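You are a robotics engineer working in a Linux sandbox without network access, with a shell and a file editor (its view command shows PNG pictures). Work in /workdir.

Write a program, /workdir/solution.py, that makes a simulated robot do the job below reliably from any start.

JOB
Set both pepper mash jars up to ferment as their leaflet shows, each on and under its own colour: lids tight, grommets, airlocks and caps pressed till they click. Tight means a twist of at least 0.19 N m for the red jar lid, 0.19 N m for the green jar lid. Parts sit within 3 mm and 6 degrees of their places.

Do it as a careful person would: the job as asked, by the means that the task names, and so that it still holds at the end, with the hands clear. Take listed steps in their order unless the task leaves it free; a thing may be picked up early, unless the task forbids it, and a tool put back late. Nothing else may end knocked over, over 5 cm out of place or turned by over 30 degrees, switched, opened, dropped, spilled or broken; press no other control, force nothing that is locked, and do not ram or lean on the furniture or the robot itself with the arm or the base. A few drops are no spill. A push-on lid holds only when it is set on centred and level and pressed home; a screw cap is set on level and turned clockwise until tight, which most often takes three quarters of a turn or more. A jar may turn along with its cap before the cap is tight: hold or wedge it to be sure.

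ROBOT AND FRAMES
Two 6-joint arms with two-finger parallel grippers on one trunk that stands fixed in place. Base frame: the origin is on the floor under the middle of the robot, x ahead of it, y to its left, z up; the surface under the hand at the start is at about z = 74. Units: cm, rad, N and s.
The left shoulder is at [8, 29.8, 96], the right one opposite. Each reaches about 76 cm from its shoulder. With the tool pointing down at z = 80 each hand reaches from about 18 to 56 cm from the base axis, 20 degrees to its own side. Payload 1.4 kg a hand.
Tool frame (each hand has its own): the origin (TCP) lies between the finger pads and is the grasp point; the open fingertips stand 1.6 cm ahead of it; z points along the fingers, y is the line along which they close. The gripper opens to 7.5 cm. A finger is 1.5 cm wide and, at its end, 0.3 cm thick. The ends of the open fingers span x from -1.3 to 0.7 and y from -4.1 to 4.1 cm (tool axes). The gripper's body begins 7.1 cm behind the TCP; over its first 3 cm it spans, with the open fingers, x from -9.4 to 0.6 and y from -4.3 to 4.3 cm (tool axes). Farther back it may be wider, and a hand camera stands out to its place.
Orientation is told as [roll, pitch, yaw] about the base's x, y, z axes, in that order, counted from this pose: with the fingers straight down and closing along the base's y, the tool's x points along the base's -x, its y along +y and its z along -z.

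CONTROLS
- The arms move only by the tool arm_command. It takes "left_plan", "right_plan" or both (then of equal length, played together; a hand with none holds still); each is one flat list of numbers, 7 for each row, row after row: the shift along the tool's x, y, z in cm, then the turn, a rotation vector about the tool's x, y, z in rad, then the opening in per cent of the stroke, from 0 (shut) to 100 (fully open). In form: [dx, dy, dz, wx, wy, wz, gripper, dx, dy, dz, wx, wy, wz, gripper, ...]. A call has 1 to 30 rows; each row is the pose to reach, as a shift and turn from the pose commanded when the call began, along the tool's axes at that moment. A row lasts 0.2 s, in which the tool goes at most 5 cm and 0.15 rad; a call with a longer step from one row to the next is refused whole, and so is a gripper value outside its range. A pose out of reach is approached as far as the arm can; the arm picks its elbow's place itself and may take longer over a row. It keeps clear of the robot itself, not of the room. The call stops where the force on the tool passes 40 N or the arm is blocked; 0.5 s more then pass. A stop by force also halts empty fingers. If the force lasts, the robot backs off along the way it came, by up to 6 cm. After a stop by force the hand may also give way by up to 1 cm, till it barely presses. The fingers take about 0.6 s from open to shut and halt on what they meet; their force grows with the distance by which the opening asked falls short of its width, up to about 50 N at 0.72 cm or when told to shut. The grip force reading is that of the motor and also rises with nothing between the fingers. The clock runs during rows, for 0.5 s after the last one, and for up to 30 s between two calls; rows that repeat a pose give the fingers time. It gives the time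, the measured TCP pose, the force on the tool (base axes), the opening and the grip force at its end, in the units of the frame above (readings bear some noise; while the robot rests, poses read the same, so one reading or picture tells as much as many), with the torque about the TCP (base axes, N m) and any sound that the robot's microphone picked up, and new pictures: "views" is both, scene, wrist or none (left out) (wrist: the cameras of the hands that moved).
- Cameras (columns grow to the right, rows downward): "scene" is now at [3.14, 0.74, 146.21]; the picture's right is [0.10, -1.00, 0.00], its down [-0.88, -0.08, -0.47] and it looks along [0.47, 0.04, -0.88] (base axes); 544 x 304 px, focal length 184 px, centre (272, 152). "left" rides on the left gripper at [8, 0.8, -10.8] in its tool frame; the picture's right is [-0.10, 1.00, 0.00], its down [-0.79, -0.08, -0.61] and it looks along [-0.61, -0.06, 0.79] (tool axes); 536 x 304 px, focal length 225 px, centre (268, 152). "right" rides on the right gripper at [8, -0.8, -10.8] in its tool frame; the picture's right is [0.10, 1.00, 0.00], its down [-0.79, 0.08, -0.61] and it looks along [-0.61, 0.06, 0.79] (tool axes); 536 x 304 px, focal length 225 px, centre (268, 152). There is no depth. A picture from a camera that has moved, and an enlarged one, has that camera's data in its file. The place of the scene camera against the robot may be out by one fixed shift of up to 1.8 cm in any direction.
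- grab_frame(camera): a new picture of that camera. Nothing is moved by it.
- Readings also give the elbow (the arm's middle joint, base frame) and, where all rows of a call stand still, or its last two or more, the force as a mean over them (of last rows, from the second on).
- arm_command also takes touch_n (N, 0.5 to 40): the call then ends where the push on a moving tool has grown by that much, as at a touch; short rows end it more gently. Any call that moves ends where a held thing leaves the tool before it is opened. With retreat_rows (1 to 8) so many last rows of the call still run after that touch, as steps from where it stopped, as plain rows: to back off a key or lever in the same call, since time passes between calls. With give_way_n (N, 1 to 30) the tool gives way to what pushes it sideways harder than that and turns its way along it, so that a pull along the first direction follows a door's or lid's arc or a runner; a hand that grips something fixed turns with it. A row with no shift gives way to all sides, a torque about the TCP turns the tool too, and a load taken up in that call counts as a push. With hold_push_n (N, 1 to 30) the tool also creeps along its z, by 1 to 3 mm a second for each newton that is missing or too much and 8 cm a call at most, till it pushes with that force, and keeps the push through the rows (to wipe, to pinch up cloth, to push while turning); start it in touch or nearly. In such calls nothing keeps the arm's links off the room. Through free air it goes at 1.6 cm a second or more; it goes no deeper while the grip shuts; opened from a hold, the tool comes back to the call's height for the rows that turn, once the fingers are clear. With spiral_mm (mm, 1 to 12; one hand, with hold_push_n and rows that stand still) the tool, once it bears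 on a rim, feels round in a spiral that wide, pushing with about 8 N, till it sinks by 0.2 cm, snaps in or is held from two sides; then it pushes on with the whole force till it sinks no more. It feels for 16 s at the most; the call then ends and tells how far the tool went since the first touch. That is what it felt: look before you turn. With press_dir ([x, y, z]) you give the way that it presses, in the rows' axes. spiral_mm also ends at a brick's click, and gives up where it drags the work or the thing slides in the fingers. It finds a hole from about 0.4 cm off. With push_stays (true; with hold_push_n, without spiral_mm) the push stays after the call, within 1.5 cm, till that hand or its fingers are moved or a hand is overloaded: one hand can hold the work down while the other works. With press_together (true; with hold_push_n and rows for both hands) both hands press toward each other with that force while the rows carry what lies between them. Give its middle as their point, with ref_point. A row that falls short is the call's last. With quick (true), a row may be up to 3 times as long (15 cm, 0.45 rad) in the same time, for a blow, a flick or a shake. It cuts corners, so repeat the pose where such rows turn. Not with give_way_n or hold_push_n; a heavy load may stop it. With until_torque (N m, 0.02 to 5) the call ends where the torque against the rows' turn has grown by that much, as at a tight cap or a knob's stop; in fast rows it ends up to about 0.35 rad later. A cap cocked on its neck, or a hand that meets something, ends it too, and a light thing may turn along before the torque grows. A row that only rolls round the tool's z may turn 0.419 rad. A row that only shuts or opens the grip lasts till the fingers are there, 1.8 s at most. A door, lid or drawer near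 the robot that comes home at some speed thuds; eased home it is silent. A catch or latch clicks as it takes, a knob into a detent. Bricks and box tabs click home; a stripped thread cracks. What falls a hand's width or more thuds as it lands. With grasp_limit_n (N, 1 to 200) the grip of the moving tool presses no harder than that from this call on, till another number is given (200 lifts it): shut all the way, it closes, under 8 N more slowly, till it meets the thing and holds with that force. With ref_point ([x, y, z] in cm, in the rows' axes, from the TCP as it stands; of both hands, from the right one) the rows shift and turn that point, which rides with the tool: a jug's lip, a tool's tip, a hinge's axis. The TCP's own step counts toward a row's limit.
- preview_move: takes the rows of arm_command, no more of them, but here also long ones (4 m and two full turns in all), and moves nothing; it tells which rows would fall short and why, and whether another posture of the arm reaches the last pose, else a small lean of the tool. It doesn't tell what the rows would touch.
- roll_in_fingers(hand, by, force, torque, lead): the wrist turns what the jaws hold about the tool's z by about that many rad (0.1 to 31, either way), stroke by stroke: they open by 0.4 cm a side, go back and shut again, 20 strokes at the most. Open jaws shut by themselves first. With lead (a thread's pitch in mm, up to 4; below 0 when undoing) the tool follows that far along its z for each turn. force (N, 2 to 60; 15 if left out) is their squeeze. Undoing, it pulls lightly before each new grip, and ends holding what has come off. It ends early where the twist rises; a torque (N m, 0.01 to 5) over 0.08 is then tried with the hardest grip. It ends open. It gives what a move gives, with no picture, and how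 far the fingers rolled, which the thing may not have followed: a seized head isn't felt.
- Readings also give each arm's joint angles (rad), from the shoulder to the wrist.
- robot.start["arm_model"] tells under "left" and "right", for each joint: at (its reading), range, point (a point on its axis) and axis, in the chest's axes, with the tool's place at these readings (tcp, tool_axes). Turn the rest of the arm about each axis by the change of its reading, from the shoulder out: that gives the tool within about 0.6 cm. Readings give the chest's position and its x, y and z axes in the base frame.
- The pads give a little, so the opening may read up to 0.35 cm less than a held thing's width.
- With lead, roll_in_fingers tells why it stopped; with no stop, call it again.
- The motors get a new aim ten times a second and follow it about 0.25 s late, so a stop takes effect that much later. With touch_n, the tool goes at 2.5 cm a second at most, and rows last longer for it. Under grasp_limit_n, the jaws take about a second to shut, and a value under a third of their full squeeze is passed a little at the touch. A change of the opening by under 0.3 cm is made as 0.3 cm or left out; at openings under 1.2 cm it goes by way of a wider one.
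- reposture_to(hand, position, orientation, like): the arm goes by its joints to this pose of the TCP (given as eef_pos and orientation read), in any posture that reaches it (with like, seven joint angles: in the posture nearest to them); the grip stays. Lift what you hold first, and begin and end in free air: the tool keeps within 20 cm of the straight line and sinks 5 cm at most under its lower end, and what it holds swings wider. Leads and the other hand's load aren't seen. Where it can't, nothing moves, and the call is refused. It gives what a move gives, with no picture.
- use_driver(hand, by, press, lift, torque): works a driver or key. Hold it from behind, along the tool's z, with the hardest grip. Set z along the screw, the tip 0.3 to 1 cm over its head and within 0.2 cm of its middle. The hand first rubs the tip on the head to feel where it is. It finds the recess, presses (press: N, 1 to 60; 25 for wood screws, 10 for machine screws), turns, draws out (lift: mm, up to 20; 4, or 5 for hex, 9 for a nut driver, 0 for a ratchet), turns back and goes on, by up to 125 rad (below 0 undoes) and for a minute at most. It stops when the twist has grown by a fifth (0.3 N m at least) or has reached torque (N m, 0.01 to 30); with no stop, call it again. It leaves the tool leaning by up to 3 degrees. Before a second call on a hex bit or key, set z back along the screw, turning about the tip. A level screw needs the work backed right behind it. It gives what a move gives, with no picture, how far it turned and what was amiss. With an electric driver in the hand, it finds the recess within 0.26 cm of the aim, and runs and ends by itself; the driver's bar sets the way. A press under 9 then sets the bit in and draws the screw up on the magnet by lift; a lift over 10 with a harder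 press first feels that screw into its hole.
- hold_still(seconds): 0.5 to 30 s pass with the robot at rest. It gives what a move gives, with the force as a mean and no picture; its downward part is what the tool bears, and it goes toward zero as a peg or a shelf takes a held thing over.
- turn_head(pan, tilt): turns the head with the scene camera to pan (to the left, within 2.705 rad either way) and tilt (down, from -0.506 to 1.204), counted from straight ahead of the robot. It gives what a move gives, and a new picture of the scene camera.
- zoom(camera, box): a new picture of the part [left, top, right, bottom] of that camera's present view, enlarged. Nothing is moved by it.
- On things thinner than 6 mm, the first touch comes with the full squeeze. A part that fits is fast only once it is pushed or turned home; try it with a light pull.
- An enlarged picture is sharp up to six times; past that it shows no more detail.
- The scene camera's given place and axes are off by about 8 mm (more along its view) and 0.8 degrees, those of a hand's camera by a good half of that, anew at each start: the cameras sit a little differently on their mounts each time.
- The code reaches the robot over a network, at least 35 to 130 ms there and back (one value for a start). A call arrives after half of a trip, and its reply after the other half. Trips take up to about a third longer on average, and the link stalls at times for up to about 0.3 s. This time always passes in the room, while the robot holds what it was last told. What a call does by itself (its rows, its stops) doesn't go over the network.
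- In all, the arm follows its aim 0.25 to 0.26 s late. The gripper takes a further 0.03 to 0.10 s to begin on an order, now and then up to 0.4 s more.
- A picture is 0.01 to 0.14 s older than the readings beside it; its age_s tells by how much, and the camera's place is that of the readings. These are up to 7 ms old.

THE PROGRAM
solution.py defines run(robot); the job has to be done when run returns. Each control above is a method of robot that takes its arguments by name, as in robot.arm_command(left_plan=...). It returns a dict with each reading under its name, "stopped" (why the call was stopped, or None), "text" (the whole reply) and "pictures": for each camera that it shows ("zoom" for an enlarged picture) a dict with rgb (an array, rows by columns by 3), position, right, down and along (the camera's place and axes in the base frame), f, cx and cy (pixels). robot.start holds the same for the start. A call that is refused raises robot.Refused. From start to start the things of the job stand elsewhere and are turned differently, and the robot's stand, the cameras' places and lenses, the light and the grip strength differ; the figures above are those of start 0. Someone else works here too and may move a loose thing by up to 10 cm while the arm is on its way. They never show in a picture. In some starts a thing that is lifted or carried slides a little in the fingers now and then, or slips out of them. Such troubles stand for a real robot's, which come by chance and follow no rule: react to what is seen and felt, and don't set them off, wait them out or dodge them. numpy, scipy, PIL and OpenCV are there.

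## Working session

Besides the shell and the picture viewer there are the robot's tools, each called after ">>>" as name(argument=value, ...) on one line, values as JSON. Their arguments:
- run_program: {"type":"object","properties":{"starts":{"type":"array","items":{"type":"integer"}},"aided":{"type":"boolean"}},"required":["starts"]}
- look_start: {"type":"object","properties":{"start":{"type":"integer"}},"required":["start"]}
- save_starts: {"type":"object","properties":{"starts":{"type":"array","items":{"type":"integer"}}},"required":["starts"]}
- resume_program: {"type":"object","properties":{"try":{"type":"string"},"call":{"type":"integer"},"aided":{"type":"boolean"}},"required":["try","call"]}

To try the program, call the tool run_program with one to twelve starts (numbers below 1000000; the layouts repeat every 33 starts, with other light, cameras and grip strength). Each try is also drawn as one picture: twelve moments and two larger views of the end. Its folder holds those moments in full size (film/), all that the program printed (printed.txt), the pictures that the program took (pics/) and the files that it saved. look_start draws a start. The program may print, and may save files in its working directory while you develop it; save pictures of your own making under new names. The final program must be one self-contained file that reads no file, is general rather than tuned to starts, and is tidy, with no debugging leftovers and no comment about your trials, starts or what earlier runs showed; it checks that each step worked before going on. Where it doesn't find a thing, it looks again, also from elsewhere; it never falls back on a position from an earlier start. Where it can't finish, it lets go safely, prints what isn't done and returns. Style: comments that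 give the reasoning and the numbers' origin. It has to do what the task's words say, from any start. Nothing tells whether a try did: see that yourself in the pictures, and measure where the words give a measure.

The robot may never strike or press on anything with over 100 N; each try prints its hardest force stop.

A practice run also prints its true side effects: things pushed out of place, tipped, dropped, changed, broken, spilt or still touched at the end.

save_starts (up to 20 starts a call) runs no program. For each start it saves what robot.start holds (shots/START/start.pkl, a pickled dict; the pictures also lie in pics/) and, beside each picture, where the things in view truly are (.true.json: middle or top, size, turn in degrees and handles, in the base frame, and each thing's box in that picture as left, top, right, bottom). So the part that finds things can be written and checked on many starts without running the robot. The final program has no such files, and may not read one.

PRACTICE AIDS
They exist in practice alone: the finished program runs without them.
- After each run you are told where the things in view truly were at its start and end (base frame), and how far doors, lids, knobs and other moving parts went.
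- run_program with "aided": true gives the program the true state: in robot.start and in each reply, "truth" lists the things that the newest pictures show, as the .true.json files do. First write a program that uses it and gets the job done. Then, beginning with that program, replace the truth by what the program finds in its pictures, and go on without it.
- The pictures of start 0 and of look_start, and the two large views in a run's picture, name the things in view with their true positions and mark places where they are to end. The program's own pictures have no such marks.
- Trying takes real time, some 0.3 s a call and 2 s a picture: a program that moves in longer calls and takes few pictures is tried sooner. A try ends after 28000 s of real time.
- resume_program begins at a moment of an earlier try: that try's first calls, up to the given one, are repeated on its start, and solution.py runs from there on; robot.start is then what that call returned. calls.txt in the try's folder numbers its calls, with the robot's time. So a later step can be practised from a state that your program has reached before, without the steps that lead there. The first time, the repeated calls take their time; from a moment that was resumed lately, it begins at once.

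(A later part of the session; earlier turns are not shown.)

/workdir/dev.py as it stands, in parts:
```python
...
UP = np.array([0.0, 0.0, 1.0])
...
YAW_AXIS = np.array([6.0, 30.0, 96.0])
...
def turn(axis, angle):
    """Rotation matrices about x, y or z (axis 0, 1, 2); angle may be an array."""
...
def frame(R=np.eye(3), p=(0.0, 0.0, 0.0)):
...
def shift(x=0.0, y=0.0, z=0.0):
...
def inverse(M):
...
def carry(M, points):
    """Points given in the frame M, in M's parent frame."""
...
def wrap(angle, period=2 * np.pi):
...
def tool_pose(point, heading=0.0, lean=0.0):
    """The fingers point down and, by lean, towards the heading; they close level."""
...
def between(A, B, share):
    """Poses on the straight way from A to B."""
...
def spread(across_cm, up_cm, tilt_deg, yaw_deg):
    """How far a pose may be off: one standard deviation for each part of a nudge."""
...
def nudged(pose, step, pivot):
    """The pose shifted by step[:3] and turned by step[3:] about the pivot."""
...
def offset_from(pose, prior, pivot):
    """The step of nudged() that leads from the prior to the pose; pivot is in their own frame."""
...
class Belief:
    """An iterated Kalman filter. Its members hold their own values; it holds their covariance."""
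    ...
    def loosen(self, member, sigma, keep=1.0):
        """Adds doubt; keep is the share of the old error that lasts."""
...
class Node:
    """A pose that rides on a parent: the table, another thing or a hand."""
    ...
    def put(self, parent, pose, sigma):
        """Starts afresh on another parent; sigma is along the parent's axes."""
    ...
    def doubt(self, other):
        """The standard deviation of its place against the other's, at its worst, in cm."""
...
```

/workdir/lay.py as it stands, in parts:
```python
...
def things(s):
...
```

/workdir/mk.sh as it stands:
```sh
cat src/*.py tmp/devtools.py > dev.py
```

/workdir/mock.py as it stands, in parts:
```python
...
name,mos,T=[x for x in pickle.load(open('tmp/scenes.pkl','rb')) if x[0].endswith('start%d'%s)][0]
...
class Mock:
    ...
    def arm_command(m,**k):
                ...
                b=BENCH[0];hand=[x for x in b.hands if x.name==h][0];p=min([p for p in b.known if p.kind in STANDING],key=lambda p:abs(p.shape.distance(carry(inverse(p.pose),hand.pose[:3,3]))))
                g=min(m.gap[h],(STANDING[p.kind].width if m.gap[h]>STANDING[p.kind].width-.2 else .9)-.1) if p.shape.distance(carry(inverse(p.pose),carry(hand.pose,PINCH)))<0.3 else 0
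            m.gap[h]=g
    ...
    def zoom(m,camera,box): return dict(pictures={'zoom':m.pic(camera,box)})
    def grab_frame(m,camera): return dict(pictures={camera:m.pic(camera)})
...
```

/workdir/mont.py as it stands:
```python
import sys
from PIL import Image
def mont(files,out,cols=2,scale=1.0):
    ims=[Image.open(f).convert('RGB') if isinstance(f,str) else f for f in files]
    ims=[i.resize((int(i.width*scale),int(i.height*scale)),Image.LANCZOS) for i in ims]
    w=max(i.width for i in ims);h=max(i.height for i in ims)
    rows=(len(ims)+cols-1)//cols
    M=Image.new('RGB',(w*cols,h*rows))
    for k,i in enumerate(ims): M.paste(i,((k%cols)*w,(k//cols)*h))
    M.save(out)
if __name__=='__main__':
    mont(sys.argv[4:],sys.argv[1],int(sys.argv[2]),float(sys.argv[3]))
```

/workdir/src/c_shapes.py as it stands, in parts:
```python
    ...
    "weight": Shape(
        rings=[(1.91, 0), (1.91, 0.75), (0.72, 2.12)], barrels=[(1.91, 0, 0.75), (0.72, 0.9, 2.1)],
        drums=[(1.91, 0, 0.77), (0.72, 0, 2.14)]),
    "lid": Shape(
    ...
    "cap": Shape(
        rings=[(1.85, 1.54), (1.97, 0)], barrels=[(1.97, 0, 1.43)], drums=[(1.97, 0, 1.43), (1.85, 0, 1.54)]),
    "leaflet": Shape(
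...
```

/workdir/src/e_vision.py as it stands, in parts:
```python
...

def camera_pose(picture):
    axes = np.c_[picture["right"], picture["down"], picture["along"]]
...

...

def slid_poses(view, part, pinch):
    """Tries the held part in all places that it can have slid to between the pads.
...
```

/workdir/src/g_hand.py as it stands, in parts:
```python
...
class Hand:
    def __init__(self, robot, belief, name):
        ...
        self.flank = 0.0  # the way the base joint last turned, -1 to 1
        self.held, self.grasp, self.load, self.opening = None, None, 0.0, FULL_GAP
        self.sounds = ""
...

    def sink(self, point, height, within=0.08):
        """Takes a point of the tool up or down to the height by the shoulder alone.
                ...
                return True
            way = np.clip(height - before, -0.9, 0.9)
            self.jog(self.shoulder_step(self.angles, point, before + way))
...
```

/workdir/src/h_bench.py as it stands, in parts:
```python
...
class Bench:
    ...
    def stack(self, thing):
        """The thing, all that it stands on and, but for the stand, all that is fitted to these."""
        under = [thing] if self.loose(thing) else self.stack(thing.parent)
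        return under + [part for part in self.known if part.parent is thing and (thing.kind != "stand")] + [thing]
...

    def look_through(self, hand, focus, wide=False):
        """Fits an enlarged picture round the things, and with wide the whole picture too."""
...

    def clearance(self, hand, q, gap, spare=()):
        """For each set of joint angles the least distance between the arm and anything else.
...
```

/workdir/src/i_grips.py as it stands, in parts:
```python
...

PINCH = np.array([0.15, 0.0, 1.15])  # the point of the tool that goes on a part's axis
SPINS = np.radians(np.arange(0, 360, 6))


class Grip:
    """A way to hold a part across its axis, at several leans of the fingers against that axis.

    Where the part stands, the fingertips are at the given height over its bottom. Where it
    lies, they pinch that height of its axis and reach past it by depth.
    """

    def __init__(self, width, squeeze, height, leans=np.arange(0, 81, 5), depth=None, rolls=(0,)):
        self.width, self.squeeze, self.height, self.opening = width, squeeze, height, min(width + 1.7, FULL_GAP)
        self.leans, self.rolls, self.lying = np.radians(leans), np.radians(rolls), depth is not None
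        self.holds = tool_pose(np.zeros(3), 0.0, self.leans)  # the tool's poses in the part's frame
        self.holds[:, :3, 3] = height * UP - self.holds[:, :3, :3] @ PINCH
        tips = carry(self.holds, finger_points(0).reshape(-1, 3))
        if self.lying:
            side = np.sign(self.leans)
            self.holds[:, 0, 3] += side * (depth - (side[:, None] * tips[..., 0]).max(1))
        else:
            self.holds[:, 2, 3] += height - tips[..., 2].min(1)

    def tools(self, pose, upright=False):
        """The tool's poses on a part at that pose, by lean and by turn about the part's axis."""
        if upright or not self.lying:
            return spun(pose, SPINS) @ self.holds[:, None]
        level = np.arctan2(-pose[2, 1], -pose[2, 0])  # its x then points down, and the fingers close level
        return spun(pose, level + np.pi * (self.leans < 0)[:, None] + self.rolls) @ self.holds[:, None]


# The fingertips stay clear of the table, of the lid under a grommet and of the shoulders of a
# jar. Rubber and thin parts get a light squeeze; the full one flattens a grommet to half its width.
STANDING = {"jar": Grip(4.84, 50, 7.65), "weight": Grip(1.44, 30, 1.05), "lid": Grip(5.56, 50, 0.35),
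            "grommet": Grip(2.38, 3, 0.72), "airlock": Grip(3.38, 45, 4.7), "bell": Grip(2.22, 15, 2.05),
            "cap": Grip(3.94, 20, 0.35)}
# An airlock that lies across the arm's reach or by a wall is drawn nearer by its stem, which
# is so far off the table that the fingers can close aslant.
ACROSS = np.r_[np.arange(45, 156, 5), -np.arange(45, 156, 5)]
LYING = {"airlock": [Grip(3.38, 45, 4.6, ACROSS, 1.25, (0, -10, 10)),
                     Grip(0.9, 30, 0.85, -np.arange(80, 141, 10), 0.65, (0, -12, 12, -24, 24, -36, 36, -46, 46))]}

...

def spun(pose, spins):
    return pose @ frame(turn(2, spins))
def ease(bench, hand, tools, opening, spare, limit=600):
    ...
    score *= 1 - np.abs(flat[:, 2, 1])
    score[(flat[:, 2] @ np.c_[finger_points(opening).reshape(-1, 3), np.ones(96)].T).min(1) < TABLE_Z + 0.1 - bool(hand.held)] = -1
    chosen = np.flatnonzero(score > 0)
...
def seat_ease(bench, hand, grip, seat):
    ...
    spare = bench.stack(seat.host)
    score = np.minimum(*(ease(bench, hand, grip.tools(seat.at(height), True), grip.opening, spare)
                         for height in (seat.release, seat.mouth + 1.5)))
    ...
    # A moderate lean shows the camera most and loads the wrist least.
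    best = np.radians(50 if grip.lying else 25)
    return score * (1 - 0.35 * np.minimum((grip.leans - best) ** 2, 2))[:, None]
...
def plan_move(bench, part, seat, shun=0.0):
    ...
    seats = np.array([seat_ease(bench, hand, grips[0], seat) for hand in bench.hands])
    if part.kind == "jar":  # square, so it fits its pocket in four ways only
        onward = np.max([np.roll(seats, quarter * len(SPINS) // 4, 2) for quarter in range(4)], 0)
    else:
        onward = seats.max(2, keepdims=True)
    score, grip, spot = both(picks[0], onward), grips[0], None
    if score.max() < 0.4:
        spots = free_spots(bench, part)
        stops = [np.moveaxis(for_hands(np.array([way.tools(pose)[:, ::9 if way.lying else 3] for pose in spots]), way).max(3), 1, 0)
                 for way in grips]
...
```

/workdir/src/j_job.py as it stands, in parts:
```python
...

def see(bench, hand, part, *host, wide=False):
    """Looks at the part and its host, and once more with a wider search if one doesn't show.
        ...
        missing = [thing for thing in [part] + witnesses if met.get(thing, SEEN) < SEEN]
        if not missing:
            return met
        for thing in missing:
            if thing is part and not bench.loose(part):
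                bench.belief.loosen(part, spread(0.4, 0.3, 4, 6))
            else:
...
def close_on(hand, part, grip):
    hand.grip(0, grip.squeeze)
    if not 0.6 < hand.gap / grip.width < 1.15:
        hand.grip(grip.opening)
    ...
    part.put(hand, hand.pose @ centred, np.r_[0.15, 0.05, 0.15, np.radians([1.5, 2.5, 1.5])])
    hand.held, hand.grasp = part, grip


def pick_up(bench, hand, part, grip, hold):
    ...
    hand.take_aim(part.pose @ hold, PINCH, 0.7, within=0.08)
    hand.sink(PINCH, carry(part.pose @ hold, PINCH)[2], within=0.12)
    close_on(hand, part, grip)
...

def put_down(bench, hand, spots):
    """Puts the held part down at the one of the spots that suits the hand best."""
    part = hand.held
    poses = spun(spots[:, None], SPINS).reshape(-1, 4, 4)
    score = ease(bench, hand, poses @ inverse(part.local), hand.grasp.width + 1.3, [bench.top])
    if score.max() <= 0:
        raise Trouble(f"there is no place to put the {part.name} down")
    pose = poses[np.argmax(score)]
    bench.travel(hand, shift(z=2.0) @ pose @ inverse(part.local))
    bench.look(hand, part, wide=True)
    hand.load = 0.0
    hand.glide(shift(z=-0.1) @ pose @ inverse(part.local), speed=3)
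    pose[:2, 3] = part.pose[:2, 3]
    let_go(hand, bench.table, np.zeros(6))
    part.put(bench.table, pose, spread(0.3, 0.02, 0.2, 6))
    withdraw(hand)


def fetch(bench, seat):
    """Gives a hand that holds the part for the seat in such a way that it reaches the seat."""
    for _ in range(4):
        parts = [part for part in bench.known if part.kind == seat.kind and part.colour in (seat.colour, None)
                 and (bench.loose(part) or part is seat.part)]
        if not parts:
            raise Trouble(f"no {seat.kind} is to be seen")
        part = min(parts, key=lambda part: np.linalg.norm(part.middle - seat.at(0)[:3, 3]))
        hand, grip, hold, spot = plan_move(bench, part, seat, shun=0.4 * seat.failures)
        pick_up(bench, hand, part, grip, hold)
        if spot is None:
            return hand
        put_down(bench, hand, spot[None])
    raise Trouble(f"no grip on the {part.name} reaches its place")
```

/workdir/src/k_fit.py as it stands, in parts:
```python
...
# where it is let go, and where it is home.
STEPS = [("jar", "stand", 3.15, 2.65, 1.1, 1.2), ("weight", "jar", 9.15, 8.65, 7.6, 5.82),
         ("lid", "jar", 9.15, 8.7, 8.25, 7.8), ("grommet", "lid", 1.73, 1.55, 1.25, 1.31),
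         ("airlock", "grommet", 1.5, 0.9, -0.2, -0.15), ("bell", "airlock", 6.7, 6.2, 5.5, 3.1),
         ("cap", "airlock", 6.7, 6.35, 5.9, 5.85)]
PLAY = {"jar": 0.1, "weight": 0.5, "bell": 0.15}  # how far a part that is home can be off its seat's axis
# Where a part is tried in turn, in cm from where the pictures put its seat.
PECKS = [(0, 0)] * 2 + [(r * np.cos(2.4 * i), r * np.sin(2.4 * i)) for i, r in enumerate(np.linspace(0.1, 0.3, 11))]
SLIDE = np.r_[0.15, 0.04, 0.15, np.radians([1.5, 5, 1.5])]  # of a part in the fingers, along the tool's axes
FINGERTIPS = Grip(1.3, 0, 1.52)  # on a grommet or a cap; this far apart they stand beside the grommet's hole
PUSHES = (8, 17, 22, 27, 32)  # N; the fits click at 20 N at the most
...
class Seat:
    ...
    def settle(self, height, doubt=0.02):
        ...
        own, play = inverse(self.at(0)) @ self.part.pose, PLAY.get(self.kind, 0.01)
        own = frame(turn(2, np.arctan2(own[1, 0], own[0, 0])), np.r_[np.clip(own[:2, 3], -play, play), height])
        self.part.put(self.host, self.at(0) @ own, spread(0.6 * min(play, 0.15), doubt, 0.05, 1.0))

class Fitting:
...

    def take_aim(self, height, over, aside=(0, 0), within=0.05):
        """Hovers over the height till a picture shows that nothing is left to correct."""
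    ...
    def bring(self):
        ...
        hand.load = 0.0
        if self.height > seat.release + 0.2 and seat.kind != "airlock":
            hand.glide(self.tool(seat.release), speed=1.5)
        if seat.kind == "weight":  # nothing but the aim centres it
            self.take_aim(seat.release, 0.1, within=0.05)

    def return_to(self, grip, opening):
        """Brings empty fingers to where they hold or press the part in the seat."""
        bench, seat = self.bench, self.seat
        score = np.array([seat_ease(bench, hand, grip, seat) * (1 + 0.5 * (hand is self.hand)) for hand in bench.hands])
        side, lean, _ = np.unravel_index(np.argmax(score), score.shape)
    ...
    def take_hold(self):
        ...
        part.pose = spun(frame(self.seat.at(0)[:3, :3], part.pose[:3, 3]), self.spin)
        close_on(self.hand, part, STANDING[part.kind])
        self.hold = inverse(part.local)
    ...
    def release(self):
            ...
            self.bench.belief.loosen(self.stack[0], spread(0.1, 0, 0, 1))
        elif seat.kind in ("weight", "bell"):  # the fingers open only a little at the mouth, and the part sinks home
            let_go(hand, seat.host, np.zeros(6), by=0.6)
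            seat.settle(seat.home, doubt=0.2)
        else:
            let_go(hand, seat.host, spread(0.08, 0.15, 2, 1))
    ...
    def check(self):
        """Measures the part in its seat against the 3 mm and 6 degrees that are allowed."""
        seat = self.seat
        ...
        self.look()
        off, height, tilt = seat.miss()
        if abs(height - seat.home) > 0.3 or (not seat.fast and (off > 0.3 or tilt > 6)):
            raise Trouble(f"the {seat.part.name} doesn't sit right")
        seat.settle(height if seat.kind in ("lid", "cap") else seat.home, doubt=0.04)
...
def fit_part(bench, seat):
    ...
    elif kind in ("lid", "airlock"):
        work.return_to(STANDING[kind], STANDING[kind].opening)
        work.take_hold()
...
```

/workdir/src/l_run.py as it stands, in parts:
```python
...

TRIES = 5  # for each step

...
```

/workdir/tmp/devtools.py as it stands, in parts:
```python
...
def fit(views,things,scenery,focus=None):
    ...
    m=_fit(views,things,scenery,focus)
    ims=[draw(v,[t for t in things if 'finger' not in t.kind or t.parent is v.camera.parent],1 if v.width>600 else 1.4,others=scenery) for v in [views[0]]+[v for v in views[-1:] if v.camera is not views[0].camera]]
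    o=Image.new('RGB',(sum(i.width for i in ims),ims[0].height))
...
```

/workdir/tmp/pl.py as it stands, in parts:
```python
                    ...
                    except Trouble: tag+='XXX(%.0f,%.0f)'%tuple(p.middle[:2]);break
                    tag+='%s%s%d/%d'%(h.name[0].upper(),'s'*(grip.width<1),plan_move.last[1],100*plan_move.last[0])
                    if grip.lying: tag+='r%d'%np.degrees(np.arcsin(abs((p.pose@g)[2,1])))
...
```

View /workdir/tmp/a.png

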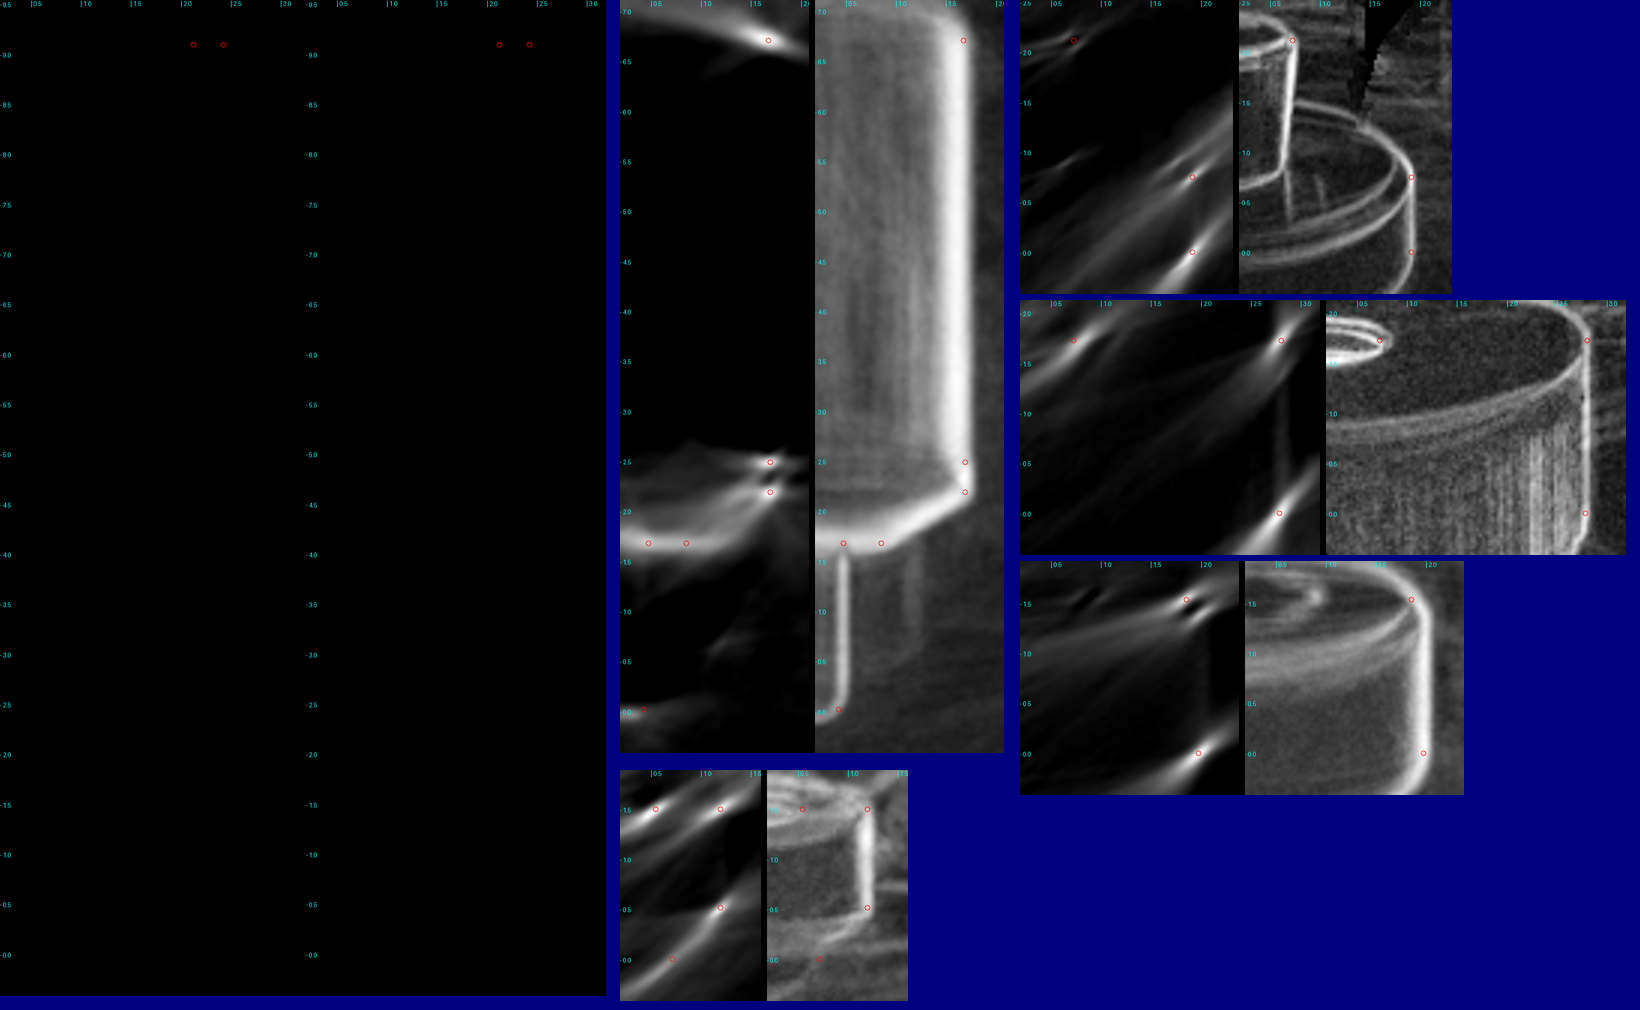

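```bash
cd /workdir && python3 - <<'E'
p='src/c_shapes.py';s=open(p).read()
s=s.replace('''        rings=[(1.91, 0), (1.91, 0.75), (0.72, 2.12)], barrels=[(1.91, 0, 0.75), (0.72, 0.9, 2.1)],
        drums=[(1.91, 0, 0.77), (0.72, 0, 2.14)]),''','''        rings=[(1.91, 0), (1.91, 0.75), (1.76, 0.9), (0.72, 2.1)], barrels=[(1.91, 0, 0.75)],
        cones=[((0.62, 0.9), (0.73, 2.05))], drums=[(1.91, 0, 0.75), (1.76, 0, 0.9), (0.62, 0, 2.14), (0.7, 1.8, 2.1)]),''')
s=s.replace("rings=[(1.85, 1.54), (1.97, 0)], barrels=[(1.97, 0, 1.43)], drums=[(1.97, 0, 1.43), (1.85, 0, 1.54)]),","rings=[(1.85, 1.54), (1.97, 1.41), (1.97, 0)], barrels=[(1.97, 0, 1.41)],\n        drums=[(1.97, 0, 1.41), (1.85, 0, 1.54)]),")
open(p,'w').write(s)
E
sh mk.sh; cat tmp/t2.py; for r in 023_start13 023_start1 024_start5 024_start13 024_start3 024_start4; do ./py tmp/t2.py $r 2>&1 | cut -c1-260; done; cat > tmp/q5.py <<'E'
from dev import *
sys=__import__('sys');sys.argv=sys.argv[:1];sys.path.insert(0,'tmp')
from pl import layout
for s in range(20):
    T,ext=layout(s);o=[]
    for k,c,P in T:
        if k=='airlock':
            m=carry(P,SHAPES[k].middle);v=[m[:2]-YAW_AXIS[:2]*[1,x] for x in (1,-1)];v=min(v,key=np.linalg.norm)
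            o.append('%s (%.0f,%.0f) r%.0f ax %4.0f edges R%.0f L%.0f'%(c[0],*m[:2],np.linalg.norm(v),np.degrees(wrap(np.arctan2(P[1,2],P[0,2])-np.arctan2(v[1],v[0]))),m[1]-ext[0][1],ext[1][1]-m[1]))
    print(s,' | '.join(o))
E
./py tmp/q5.py
```

```text
from dev import *
import glob,gzip,sys
for run in ('024_start13','024_start5'):
  last={}
  N=len(glob.glob(f'runs/{run}/ov/*.gz')+glob.glob(f'runs/{run}/ov/*.pkl'))
  for n in range(20,N,3):
    v,things,sc,now=pickle.load(gzip.open(f'runs/{run}/ov/{n:03d}.pkl'))
    for j in now:
        if 'mash jar' in j['name']:
            for w in now:
                d=np.array(w['centre'])-j['centre']
                if 'weight' in w['name'] and np.hypot(*d[:2])<1 and d[2]<2.6:
                    last.setdefault(j['name'],[]).append('%d:%d,%d'%(n,round(10*d[0]),round(10*d[1])))
  for k,x in last.items(): print(run,k,' '.join(x[:40:2]))
024_start13 red mash jar 56:1,-2 62:1,-2 68:1,-2 74:1,-2 80:1,-2 86:1,-2 92:1,-1 98:0,-2 104:0,-1 110:0,-1 116:0,-1 122:0,-1 128:0,-1 134:0,-1 140:0,-1 146:0,-1 152:0,-1 158:0,-1 164:0,-1 170:1,-1
024_start13 green mash jar 77:-1,1 83:-1,1 89:-1,1 95:-1,1 101:-1,1 107:-1,1 113:-1,1 119:-1,1 125:0,1 131:0,1 137:-1,0 143:0,2 149:0,2 155:0,2 161:0,2 167:0,2 173:0,2 179:0,2 185:0,2 191:0,3
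024_start5 red mash jar 50:-2,1 56:-2,1 62:-2,1 68:-2,1 74:-2,1 80:-2,1 86:-2,1 92:-2,0 98:-2,0 104:-2,0 110:-2,0 116:-1,0 122:-2,0 128:-2,0 134:-2,0 140:-2,0 146:-2,0 152:-2,0 158:-2,0 164:-2,0
024_start5 green mash jar 68:-1,0 74:-1,0 80:-1,0 86:-1,0 92:-1,-1 98:-1,-1 104:-1,-1 110:-2,1 116:-1,2 122:-1,2 128:-1,2 134:-1,2 140:-1,2 146:-1,2 152:-1,2 158:-1,2 164:-1,2 170:-1,2 176:-1,2 182:-1,2
024_start13 red mash jar 56:1,-2 62:1,-2 68:1,-2 74:1,-2 80:1,-2 86:1,-2 92:1,-1 98:0,-2 104:0,-1 110:0,-1 116:0,-1 122:0,-1 128:0,-1 134:0,-1 140:0,-1 146:0,-1 152:0,-1 158:0,-1 164:0,-1 170:1,-1
024_start13 green mash jar 77:-1,1 83:-1,1 89:-1,1 95:-1,1 101:-1,1 107:-1,1 113:-1,1 119:-1,1 125:0,1 131:0,1 137:-1,0 143:0,2 149:0,2 155:0,2 161:0,2 167:0,2 173:0,2 179:0,2 185:0,2 191:0,3
024_start5 red mash jar 50:-2,1 56:-2,1 62:-2,1 68:-2,1 74:-2,1 80:-2,1 86:-2,1 92:-2,0 98:-2,0 104:-2,0 110:-2,0 116:-1,0 122:-2,0 128:-2,0 134:-2,0 140:-2,0 146:-2,0 152:-2,0 158:-2,0 164:-2,0
024_start5 green mash jar 68:-1,0 74:-1,0 80:-1,0 86:-1,0 92:-1,-1 98:-1,-1 104:-1,-1 110:-2,1 116:-1,2 122:-1,2 128:-1,2 134:-1,2 140:-1,2 146:-1,2 152:-1,2 158:-1,2 164:-1,2 170:-1,2 176:-1,2 182:-1,2
024_start13 red mash jar 56:1,-2 62:1,-2 68:1,-2 74:1,-2 80:1,-2 86:1,-2 92:1,-1 98:0,-2 104:0,-1 110:0,-1 116:0,-1 122:0,-1 128:0,-1 134:0,-1 140:0,-1 146:0,-1 152:0,-1 158:0,-1 164:0,-1 170:1,-1
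024_start13 green mash jar 77:-1,1 83:-1,1 89:-1,1 95:-1,1 101:-1,1 107:-1,1 113:-1,1 119:-1,1 125:0,1 131:0,1 137:-1,0 143:0,2 149:0,2 155:0,2 161:0,2 167:0,2 173:0,2 179:0,2 185:0,2 191:0,3
024_start5 red mash jar 50:-2,1 56:-2,1 62:-2,1 68:-2,1 74:-2,1 80:-2,1 86:-2,1 92:-2,0 98:-2,0 104:-2,0 110:-2,0 116:-1,0 122:-2,0 128:-2,0 134:-2,0 140:-2,0 146:-2,0 152:-2,0 158:-2,0 164:-2,0
024_start5 green mash jar 68:-1,0 74:-1,0 80:-1,0 86:-1,0 92:-1,-1 98:-1,-1 104:-1,-1 110:-2,1 116:-1,2 122:-1,2 128:-1,2 134:-1,2 140:-1,2 146:-1,2 152:-1,2 158:-1,2 164:-1,2 170:-1,2 176:-1,2 182:-1,2
024_start13 red mash jar 56:1,-2 62:1,-2 68:1,-2 74:1,-2 80:1,-2 86:1,-2 92:1,-1 98:0,-2 104:0,-1 110:0,-1 116:0,-1 122:0,-1 128:0,-1 134:0,-1 140:0,-1 146:0,-1 152:0,-1 158:0,-1 164:0,-1 170:1,-1
024_start13 green mash jar 77:-1,1 83:-1,1 89:-1,1 95:-1,1 101:-1,1 107:-1,1 113:-1,1 119:-1,1 125:0,1 131:0,1 137:-1,0 143:0,2 149:0,2 155:0,2 161:0,2 167:0,2 173:0,2 179:0,2 185:0,2 191:0,3
024_start5 red mash jar 50:-2,1 56:-2,1 62:-2,1 68:-2,1 74:-2,1 80:-2,1 86:-2,1 92:-2,0 98:-2,0 104:-2,0 110:-2,0 116:-1,0 122:-2,0 128:-2,0 134:-2,0 140:-2,0 146:-2,0 152:-2,0 158:-2,0 164:-2,0
024_start5 green mash jar 68:-1,0 74:-1,0 80:-1,0 86:-1,0 92:-1,-1 98:-1,-1 104:-1,-1 110:-2,1 116:-1,2 122:-1,2 128:-1,2 134:-1,2 140:-1,2 146:-1,2 152:-1,2 158:-1,2 164:-1,2 170:-1,2 176:-1,2 182:-1,2
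024_start13 red mash jar 56:1,-2 62:1,-2 68:1,-2 74:1,-2 80:1,-2 86:1,-2 92:1,-1 98:0,-2 104:0,-1 110:0,-1 116:0,-1 122:0,-1 128:0,-1 134:0,-1 140:0,-1 146:0,-1 152:0,-1 158:0,-1 164:0,-1 170:1,-1
024_start13 green mash jar 77:-1,1 83:-1,1 89:-1,1 95:-1,1 101:-1,1 107:-1,1 113:-1,1 119:-1,1 125:0,1 131:0,1 137:-1,0 143:0,2 149:0,2 155:0,2 161:0,2 167:0,2 173:0,2 179:0,2 185:0,2 191:0,3
024_start5 red mash jar 50:-2,1 56:-2,1 62:-2,1 68:-2,1 74:-2,1 80:-2,1 86:-2,1 92:-2,0 98:-2,0 104:-2,0 110:-2,0 116:-1,0 122:-2,0 128:-2,0 134:-2,0 140:-2,0 146:-2,0 152:-2,0 158:-2,0 164:-2,0
024_start5 green mash jar 68:-1,0 74:-1,0 80:-1,0 86:-1,0 92:-1,-1 98:-1,-1 104:-1,-1 110:-2,1 116:-1,2 122:-1,2 128:-1,2 134:-1,2 140:-1,2 146:-1,2 152:-1,2 158:-1,2 164:-1,2 170:-1,2 176:-1,2 182:-1,2
024_start13 red mash jar 56:1,-2 62:1,-2 68:1,-2 74:1,-2 80:1,-2 86:1,-2 92:1,-1 98:0,-2 104:0,-1 110:0,-1 116:0,-1 122:0,-1 128:0,-1 134:0,-1 140:0,-1 146:0,-1 152:0,-1 158:0,-1 164:0,-1 170:1,-1
024_start13 green mash jar 77:-1,1 83:-1,1 89:-1,1 95:-1,1 101:-1,1 107:-1,1 113:-1,1 119:-1,1 125:0,1 131:0,1 137:-1,0 143:0,2 149:0,2 155:0,2 161:0,2 167:0,2 173:0,2 179:0,2 185:0,2 191:0,3
024_start5 red mash jar 50:-2,1 56:-2,1 62:-2,1 68:-2,1 74:-2,1 80:-2,1 86:-2,1 92:-2,0 98:-2,0 104:-2,0 110:-2,0 116:-1,0 122:-2,0 128:-2,0 134:-2,0 140:-2,0 146:-2,0 152:-2,0 158:-2,0 164:-2,0
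024_start5 green mash jar 68:-1,0 74:-1,0 80:-1,0 86:-1,0 92:-1,-1 98:-1,-1 104:-1,-1 110:-2,1 116:-1,2 122:-1,2 128:-1,2 134:-1,2 140:-1,2 146:-1,2 152:-1,2 158:-1,2 164:-1,2 170:-1,2 176:-1,2 182:-1,2
0 r (62,37) r57 ax  -58 edges R64 L10 | g (45,-23) r40 ax  -58 edges R4 L70
1 r (35,30) r29 ax   82 edges R55 L18 | g (44,-14) r41 ax -141 edges R11 L63
2 g (62,-16) r58 ax   16 edges R2 L72
3 r (68,29) r62 ax  -67 edges R52 L22 | g (45,-16) r41 ax   16 edges R7 L67
4 r (48,35) r42 ax  -58 edges R65 L9 | g (31,-20) r27 ax  105 edges R9 L64
5 r (60,12) r57 ax  -39 edges R43 L30 | g (50,-21) r45 ax   57 edges R10 L63
6 r (47,23) r42 ax   74 edges R54 L20 | g (51,-31) r45 ax   46 edges R0 L74
7 r (61,22) r55 ax  -74 edges R48 L25 | g (38,-4) r41 ax   51 edges R22 L51
8 r (58,29) r52 ax   -5 edges R59 L14 | g (62,-29) r56 ax  107 edges R1 L72
9 r (81,29) r75 ax   54 edges R60 L13 | g (73,-24) r67 ax   79 edges R7 L67
10 r (71,31) r65 ax  -99 edges R62 L12 | g (49,-22) r44 ax   10 edges R9 L65
11 r (45,23) r40 ax   11 edges R55 L19 | g (72,-21) r66 ax  -59 edges R11 L63
12 g (46,-5) r48 ax   99 edges R21 L52
13 r (36,40) r32 ax  -74 edges R71 L3 | g (41,-24) r36 ax   82 edges R6 L68
14 r (42,45) r39 ax  -63 edges R71 L3 | g (49,-15) r46 ax -124 edges R11 L62
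15 r (48,33) r42 ax -116 edges R64 L10 | g (71,-26) r65 ax   -0 edges R5 L69
16 r (66,34) r61 ax  108 edges R65 L8 | g (69,-20) r64 ax  149 edges R10 L63
17 r (46,30) r40 ax   25 edges R61 L13 | g (44,-9) r44 ax  -64 edges R21 L52
18 r (40,39) r35 ax  125 edges R70 L4 | g (64,-11) r61 ax  -18 edges R20 L54
19 r (39,37) r34 ax -126 edges R63 L11 | g (71,-14) r67 ax   23 edges R11 L62
```

```bash
cd /workdir && python3 - <<'E'
def sub(p,*pairs):
    s=open(p).read()
    for a,b in pairs:
        assert s.count(a)==1,(p,a,s.count(a));s=s.replace(a,b)
    open(p,'w').write(s)
def cut(p,a,b,new):
    s=open(p).read();i=s.index(a);j=s.index(b,i) if b else len(s);open(p,'w').write(s[:i]+new+s[j:])
open('tmp/ed.py','w').write('''def sub(p,*pairs):
    p='/workdir/'+p;s=open(p).read()
    for a,b in pairs:
        assert s.count(a)==1,(p,a,s.count(a));s=s.replace(a,b)
    open(p,'w').write(s)
def cut(p,a,b,new):
    p='/workdir/'+p;s=open(p).read();i=s.index(a);j=s.index(b,i) if b else len(s);open(p,'w').write(s[:i]+new+s[j:])
''')
cut('src/e_vision.py','def slid_poses',None,'''def slide_scores(view, part, slides):
    """How well the picture suits a held part after each of the slides between the pads."""
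    eye, start, scores = view.eye, part.local, np.zeros(len(slides))
    shrink = max(1.0, view.scale(part) / 8)
    grid = shrink * np.stack(np.meshgrid(np.arange(view.width / shrink), np.arange(view.height / shrink)), -1)
    shown = view.inside(grid) & (view.sample(grid, view.covered) == 0)
    field = np.dstack([edge_field(view, grid, shrink) * shown[..., None], shown]).astype(np.float32)
    for angle in np.unique(slides[:, 4]):
        part.local, rows = nudged(start, np.r_[0, 0, 0, 0, angle, 0], PINCH), slides[:, 4] == angle
        local, tangents = outline(part.shape, carry(inverse(part.pose), eye), 0.25)
        keep = ~hidden(carry(part.pose, local), eye, part)
        points, _, normals = across(view, part.pose, local[keep], tangents[keep])
        pixels = view.project(points + (slides[rows, :3] @ part.parent.pose[:3, :3].T)[:, None])
        cosine, sine, there = np.moveaxis(view.sample(pixels / shrink, field), -1, 0)
        match = cosine * (normals[:, 0] ** 2 - normals[:, 1] ** 2) + sine * 2 * normals[:, 0] * normals[:, 1]
        scores[rows] = match.sum(1) / (there.sum(1) + 0.15 * len(points))
    part.local = start
    return scores


def follow_slide(views, part):
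    """A held part may slide and swing farther than fit() searches, so all such poses are tried.

    By chance a wrong one beats the right one by up to 0.12 in a picture.
    """
    steps, angles = np.arange(-2.55, 2.6, 0.15), np.radians(np.arange(-48, 49, 6))
    slides = np.stack(np.meshgrid(steps, [0], steps, [0], angles, [0]), -1).reshape(-1, 6)
    scores = sum(slide_scores(view, part, slides) for view in views)
    if scores.max() > scores[np.linalg.norm(slides * [1, 1, 1, 3, 3, 3], axis=1) < 0.5].max() + 0.2:
        part.put(part.parent, part.parent.pose @ nudged(part.local, slides[np.argmax(scores)], PINCH), 1.5 * SLIDE)
''')
sub('src/e_vision.py',('''def camera_pose(picture):''','''PINCH = np.array([0.15, 0.0, 1.15])  # the point of the tool that goes on a part's axis
SLIDE = np.r_[0.15, 0.04, 0.15, np.radians([1.5, 5, 1.5])]  # doubt of a carried part, along the tool's axes


def camera_pose(picture):'''))
sub('src/k_fit.py',('''SLIDE = np.r_[0.15, 0.04, 0.15, np.radians([1.5, 5, 1.5])]  # of a part in the fingers, along the tool's axes
''',''))
cut('src/h_bench.py','    def look_through','    def clearance','''    def close_up(self, hand, focus):
        """An enlarged picture round the things."""
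        sketch = View(hand.picture, hand.camera)
        pixels = sketch.project(np.concatenate([carry(thing.pose, thing.shape.skin()) for thing in focus]))
        size = np.array([sketch.width, sketch.height])
        border = sketch.scale(focus[0]) * (0.8 + 2 * focus[0].doubt(hand))
        box = np.rint(size * np.clip(((np.ptp(pixels, axis=0) + 2 * border) / size).max(), 1 / 6, 0.7))
        corner = np.clip((pixels.min(0) + pixels.max(0) - box) // 2, 0, size - box)
        reply = self.robot.zoom(camera=hand.name, box=np.r_[corner, corner + box].astype(int).tolist())
        return self.view(hand, reply["pictures"]["zoom"])

    def look(self, hand, *focus, wide=False):
        """One camera tells depth only to 3 mm or so, so that of the parked hand looks on from the side.

        Gives for each thing the best share of its edges that a picture has met.
        """
        views, onlooker = [self.close_up(hand, focus)], self.other(hand)
        sketch = View(onlooker.picture, onlooker.camera)
        if sketch.inside(sketch.project(focus[0].middle)):
            # What counts in its picture is how the things stand to each other, not where they are.
            self.belief.loosen(onlooker, np.r_[np.zeros(6), SLACK / 2])
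            views.append(self.close_up(onlooker, focus))
        if hand.held:
            follow_slide(views, hand.held)
        if wide:
            views.append(self.view(hand, self.robot.grab_frame(camera=hand.name)["pictures"][hand.name]))
        fingers = hand.fingers if hand.gap > 7.4 else []
        focus = sum((self.stack(thing) for thing in focus), fingers)
        return fit(views, self.known + fingers, self.known + [self.plate], focus)

''')
sub('src/h_bench.py',('under = [thing] if self.loose(thing) else self.stack(thing.parent)','under = self.stack(thing.parent) if isinstance(thing.parent, Thing) else []'))
sub('src/g_hand.py',('''    def sink(self, point, height, within=0.08):''','''    def sink(self, point, height, within=0.08, stride=0.9):'''),
 ('way = np.clip(height - before, -0.9, 0.9)','way = np.clip(height - before, -stride, stride)'),
 ('self.held, self.grasp, self.load, self.opening = None, None, 0.0, FULL_GAP','self.held = self.grasp = self.taken = None  # the part, its grip, and the tool\'s pose on it at first\n        self.load, self.opening = 0.0, FULL_GAP'))
cut('src/i_grips.py','PINCH = np','def spun','''SPINS = np.radians(np.arange(0, 360, 6))
LEANS = np.arange(0, 81, 5)


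class Grip:
    """A way to hold a part across its axis, at several leans of the fingers against that axis.

    Where the part stands, the fingertips are at the given height over its bottom. Where it
    lies, they pinch that height of its axis, reach past it by depth, and close level but for a roll.
    """

    def __init__(self, width, squeeze, height, leans=LEANS, spins=SPINS, depth=None, rolls=(), room=1.7):
        self.width, self.squeeze, self.height, self.opening = width, squeeze, height, min(width + room, FULL_GAP)
        self.leans, self.spins, self.lying = np.radians(leans), spins, depth is not None
        self.rolls = np.radians(np.r_[0, rolls, np.negative(rolls)])
        self.holds = tool_pose(np.zeros(3), 0.0, self.leans)  # the tool's poses in the part's frame
        self.holds[:, :3, 3] = height * UP - self.holds[:, :3, :3] @ PINCH
        tips = carry(self.holds, finger_points(0).reshape(-1, 3))
        if self.lying:
            side = np.sign(self.leans)
            self.holds[:, 0, 3] += side * (depth - (side[:, None] * tips[..., 0]).max(1))
        else:
            self.holds[:, 2, 3] += height - tips[..., 2].min(1)

    def tools(self, pose, any_turn=False):
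        """The tool's poses on a part at that pose, by lean and by turn about the part's axis.

        A part that is yet to be put there can have any turn, so fewer poses stand for all.
        """
        if abs(pose[2, 2]) > 0.7:
            return spun(pose, SPINS[::3] if any_turn else self.spins) @ self.holds[:, None]
        level = np.arctan2(-pose[2, 1], -pose[2, 0])  # its x then points down, and the fingers close level
        return spun(pose, level + np.pi * (self.leans < 0)[:, None] + self.rolls[:1 if any_turn else None]) @ self.holds[:, None]


# The first grip of each list also serves to fit the part; the others only draw it nearer.
# The fingertips stay clear of the table and of the lid under a grommet. The pads set a jar's square
# body straighter than a picture can. Rubber and thin parts get a light squeeze; the full one
# flattens a grommet to half its width.
STANDING = {"jar": [Grip(5.6, 50, 4.8, spins=SPINS[::15], room=1.9), Grip(4.84, 50, 7.65)],
            "weight": [Grip(1.44, 30, 1.25)], "lid": [Grip(5.56, 50, 0.5)], "grommet": [Grip(2.38, 3, 0.72)],
            "airlock": [Grip(3.38, 45, 4.7)], "bell": [Grip(2.22, 15, 2.05)], "cap": [Grip(3.94, 20, 0.5)]}
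# An airlock that lies across the arm's reach or by a wall needs fingers that close aslant. The
# table leaves room for that if they go less deep, and most at the stem.
ACROSS = np.r_[np.arange(45, 156, 5), -np.arange(45, 156, 5)]
LYING = {"airlock": [Grip(3.38, 45, 4.6, ACROSS, depth=1.25, rolls=[10]),
                     Grip(3.38, 45, 4.3, ACROSS[::2], depth=0.55, rolls=[16, 23], room=1.2),
                     Grip(0.94, 30, 0.7, np.r_[-150:-59:10, 120:151:10], depth=0.6, rolls=[12, 24, 34, 44, 54])]}


def grips_for(part):
    return (STANDING if part.pose[2, 2] > 0.7 else LYING)[part.kind]


''')
sub('src/i_grips.py',(' < TABLE_Z + 0.1 - bool(hand.held)] = -1',' < TABLE_Z + 0.1] = -1'),
 ('grip.tools(seat.at(height), True)','grip.tools(seat.at(height))'),
 ('''    if part.kind == "jar":  # square, so it fits its pocket in four ways only
        onward = np.max([np.roll(seats, quarter * len(SPINS) // 4, 2) for quarter in range(4)], 0)
    else:
        onward = seats.max(2, keepdims=True)
    score, grip, spot = both(picks[0], onward), grips[0], None
''','''    score, grip, spot = both(picks[0], seats.max(2, keepdims=True)), grips[0], None
'''),
 ('np.array([way.tools(pose)[:, ::9 if way.lying else 3] for pose in spots])','np.array([way.tools(pose, True) for pose in spots])'),
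 ('best = np.radians(50 if grip.lying else 25)','best = np.radians(50 if grip.lying else 22)'))
sub('src/j_job.py',('''    hand.held, hand.grasp = part, grip
''','''    hand.held, hand.grasp, hand.taken = part, grip, inverse(part.local)
'''),
 ('''    hand.grip(0, grip.squeeze)
    if not 0.6''','''    hand.grip(0, min(grip.squeeze, 6))  # under 8 N the fingers close slowly and jolt nothing
    if grip.squeeze > 6:
        hand.grip(0, grip.squeeze)
    if not 0.6'''),
 ('carry(part.pose @ hold, PINCH)[2], within=0.12)','carry(part.pose @ hold, PINCH)[2], within=0.12, stride=0.45)'),
 ('''        if not missing:
            return met
''','''        if not missing:
            if hand.held and has_slid(hand):
                raise Trouble(f"the {part.name} has slid in the fingers")
            return met
'''),
 ('''def see(bench''','''def has_slid(hand):
    """Less than this is made up for by the aim; more calls for a new grip."""
    slide = offset_from(hand.held.local, inverse(hand.taken), carry(hand.taken, PINCH))
    return np.linalg.norm(slide[:3]) > 0.8 or abs(slide[4]) > np.radians(12)


def see(bench'''))
cut('src/j_job.py','def put_down','def fetch','''def put_down(bench, hand, spots):
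    """Puts the held part down at the one of the spots that suits the hand best.

    One that has swung far in the fingers may have to be set on its edge and tip the last bit.
    """
    part, opening = hand.held, hand.grasp.width + 1.3
    poses = spun(spots[:, None], SPINS).reshape(-1, 4, 4)
    skin, fingers = carry(part.local, part.shape.skin()), finger_points(opening).reshape(-1, 3)
    for hold in between(inverse(part.local), hand.taken, [0, 0.4, 0.7, 1]):
        tools = poses @ hold
        bottom, tips = ((tools[:, 2, :3] @ points.T).min(1) for points in (skin, fingers))
        tools[:, 2, 3] = TABLE_Z - np.minimum(bottom, tips - 0.15)
        fall = np.maximum(bottom - tips + 0.15, 0)
        score = ease(bench, hand, tools, opening, [bench.top]) * np.exp(-fall / 0.3) * (fall < 2.5)
        if score.max() > 0:
            break
    else:
        raise Trouble(f"there is no place to put the {part.name} down")
    tool, pose = tools[np.argmax(score)], poses[np.argmax(score)]
    bench.travel(hand, shift(z=2.0) @ tool)
    bench.look(hand, part, wide=True)
    points = np.r_[carry(part.local, part.shape.skin()), fingers]
    lowest = points[np.argmin(points @ hand.pose[2, :3])]
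    hand.glide(shift(z=TABLE_Z + 0.5 - carry(tool, lowest)[2]) @ tool, speed=4)
    hand.load = 0.0
    hand.sink(lowest, TABLE_Z - 0.25, within=0.15, stride=0.4)
    pose[:2, 3] = part.pose[:2, 3]
    let_go(hand, bench.table, np.zeros(6))
    part.put(bench.table, pose, spread(0.3, 0.02, 0.2, 6))
    withdraw(hand)


''')
sub('src/k_fit.py',
 ('("weight", "jar", 9.15, 8.65, 7.6, 5.82)','("weight", "jar", 9.15, 8.65, 5.9, 5.82)'),
 ('("bell", "airlock", 6.7, 6.2, 5.5, 3.1)','("bell", "airlock", 6.7, 6.2, 5.2, 3.1)'),
 ('''PLAY = {''','''BORE = {"weight": 2.12, "bell": 1.55}  # the radius of the mouth that a part is sunk into
PLAY = {'''),
 ('''    def take_aim(self, height, over''','''    def lowest(self):
        """How low the part can be taken. The fingers must keep off the rim of a mouth, also as they open."""
        seat = self.seat
        if seat.kind not in BORE:
            return seat.release
        slices = finger_points(self.hand.grasp.width + LET_SINK)
        fingers = carry(self.hold, np.linspace(slices[:, :-1], slices[:, 1:], 8).reshape(-1, 3))
        too_wide = fingers[np.hypot(fingers[:, 0], fingers[:, 1]) > BORE[seat.kind] - 0.25]
        return max(seat.release, seat.mouth - too_wide[:, 2].min() + (0.7 if seat.kind == "bell" else 0.1))

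    def take_aim(self, height, over'''),
 ('''FINGERTIPS =''','''LET_SINK = 0.45  # how far the fingers open in a mouth
FINGERTIPS ='''),
 ('''        if self.height > seat.release + 0.2 and seat.kind != "airlock":
            hand.glide(self.tool(seat.release), speed=1.5)
        if seat.kind == "weight":  # nothing but the aim centres it
            self.take_aim(seat.release, 0.1, within=0.05)
''','''        if seat.kind == "weight":  # nothing but the aim centres it
            hand.glide(self.tool(self.lowest() + 0.5), speed=1.5)
            self.take_aim(self.lowest(), 0.5, within=0.05)
            hand.sink(self.bottom, seat.at(self.lowest())[2, 3], within=0.15)
        elif self.height > self.lowest() + 0.2 and seat.kind != "airlock":
            hand.glide(self.tool(self.lowest()), speed=1.5)
'''),
 ('close_on(self.hand, part, STANDING[part.kind])','close_on(self.hand, part, STANDING[part.kind][0])'),
 ('''        elif seat.kind in ("weight", "bell"):  # the fingers open only a little at the mouth, and the part sinks home
            let_go(hand, seat.host, np.zeros(6), by=0.6)
            seat.settle(seat.home, doubt=0.2)
''','''        elif seat.kind in BORE:  # the part sinks home by itself
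            let_go(hand, seat.host, np.zeros(6), by=LET_SINK)
            seat.settle(seat.home, doubt=0.2)
            hand.glide(shift(z=2.5) @ hand.pose, speed=2.5)
'''),
 ('''        """Measures the part in its seat against the 3 mm and 6 degrees that are allowed."""''','''        """A part that is down in its seat is upright and centred by it, so its height tells most."""'''),
 ('''        off, height, tilt = seat.miss()
        if abs(height - seat.home) > 0.3 or (not seat.fast and (off > 0.3 or tilt > 6)):
''','''        off, height, tilt = seat.miss()
        if abs(height - seat.home) > (0.4 if seat.kind == "lid" else 0.6) or off > 0.7 or tilt > 10:
'''),
 ('work.return_to(STANDING[kind], STANDING[kind].opening)','work.return_to(STANDING[kind][0], STANDING[kind][0].opening)'),
 ('''        own = frame(turn(2, np.arctan2(own[1, 0], own[0, 0])), np.r_[np.clip(own[:2, 3], -play, play), height])
''','''        yaw = np.arctan2(own[1, 0], own[0, 0])
        if self.kind == "jar":  # square to its pocket
            yaw, own[:2, 3] = yaw - wrap(yaw, np.pi / 2), 0.6 * own[:2, 3]
        own = frame(turn(2, yaw), np.r_[np.clip(own[:2, 3], -play, play), height])
'''))
sub('src/l_run.py',('TRIES = 5','TRIES = 6'))
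sub('tmp/pl.py',("tag+='%s%s%d/%d'%(h.name[0].upper(),'s'*(grip.width<1),","tag+='%s%s%d/%d'%(h.name[0].upper(),'_'*grips_for(p).index(grip),"))
sub('mock.py',("g=min(m.gap[h],(STANDING[p.kind].width if m.gap[h]>STANDING[p.kind].width-.2 else .9)-.1)","g=min(m.gap[h],max([.9]+[x.width for x in STANDING[p.kind] if m.gap[h]>x.width-.2])-.1)"))
sub('tmp/devtools.py',("for v in [views[0]]+[v for v in views[-1:] if","for v in [views[0]]+[v for v in views[1:2] if"))
E
sh mk.sh; (./py tmp/pl.py airlock jar 0 1 2 3 4 5 6 7 8 9 > tmp/o1.txt 2>&1 & ./py tmp/pl.py airlock jar 10 11 12 13 14 15 16 17 18 19 > tmp/o2.txt 2>&1; wait); cat tmp/o1.txt tmp/o2.txt | cut -c1-170
```

```text
0 8s ja L14/98, ja L20/98, ai L_105/73r15>L65/97r0, ai L__130/98r0>R70/91r0
1 5s ja L29/95, ai L75/93r0, ai R__-80/99r0>L65/97r0
2 3s ja L14/98, ja L35/96, ai XXX(62,-16)
3 7s ja L_75/15>L_65/97>L_65/97>, ja L45/92, ai L__119/64r23>L75/94r0, ai R_85/95r0>R70/95r0
4 1s ja L25/98, ja R35/95, ai L75/64r0, ai R75/89r0
5 8s ja L35/91, ja R20/95, ai L_125/76r0>L70/96r0, ai R100/74r0>R70/95r0
6 5s ja L25/48, ja R_59/92>R55/72, ai L75/91r0, ai XXX(51,-31)
7 3s ja L29/66, ja L35/95, ai L__-100/78r11>L70/95r0, ai R75/93r0
8 9s ja L14/98, ja R29/97, ai L_115/97r0>L65/97r0, ai R_55/56r15>R65/97r0
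9 6s ja L40/95, ja R35/94, ai XXX(81,29), ai XXX(73,-24)
10 5s ja R55/72, ja R65/41, ai L__-59/52r34>R70/93r0, ai R125/99r0>L65/95r0
11 3s ja L35/95, ja R45/93, ai L75/56r0, ai R__130/53r23>L70/94r0
12 0s ja L10/98, ja R45/90, ai R75/91r0
13 1s ja L29/98, ja R50/86, ai L59/88r0, ai R70/95r0
14 8s ja L20/98, ja L29/97, ai L_65/71r16>L65/97r0, ai R__-80/97r0>L65/96r0
15 4s ja L25/97, ja R29/96, ai L70/82r0, ai R__130/95r0>L70/95r0
16 8s ja L35/94, ja R50/79, ai L__-90/53r34>R65/96r0, ai R-45/92r0>L70/93r0
17 1s ja L29/96, ai L75/69r0, ai R75/91r0
18 8s ja L50/78, ja R35/95, ai L__-110/81r0>L70/94r0, ai R130/96r0>L65/96r0
19 5s ja L10/98, ja L29/97, ai L55/85r0, ai R__130/79r11>L65/97r0
```

```bash
cd /workdir && cat > tmp/q6.py <<'E'
from dev import *
from mont import mont
S=pickle.load(open('tmp/scenes.pkl','rb'));ims=[]
for s,pts in ((2,[(62,-16)]),(6,[(51,-31)]),(9,[(81,29),(73,-24)])):
    name,mos,T=[x for x in S if x[0].endswith('start%d'%s)][0]
    b=Belief();v=View(mos,Node(b,None,camera_pose(mos),np.zeros(6)))
    for p in pts:
        c=v.project(np.r_[p,75.]);ims.append(Image.fromarray((255*(mos['rgb']/255.)**.6).astype(np.uint8)).crop((c[0]-190,c[1]-130,c[0]+190,c[1]+130)).resize((608,416),Image.BICUBIC))
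mont(ims,'tmp/a.png',2)
E
./py tmp/q6.py
```

```text
(no output)
```

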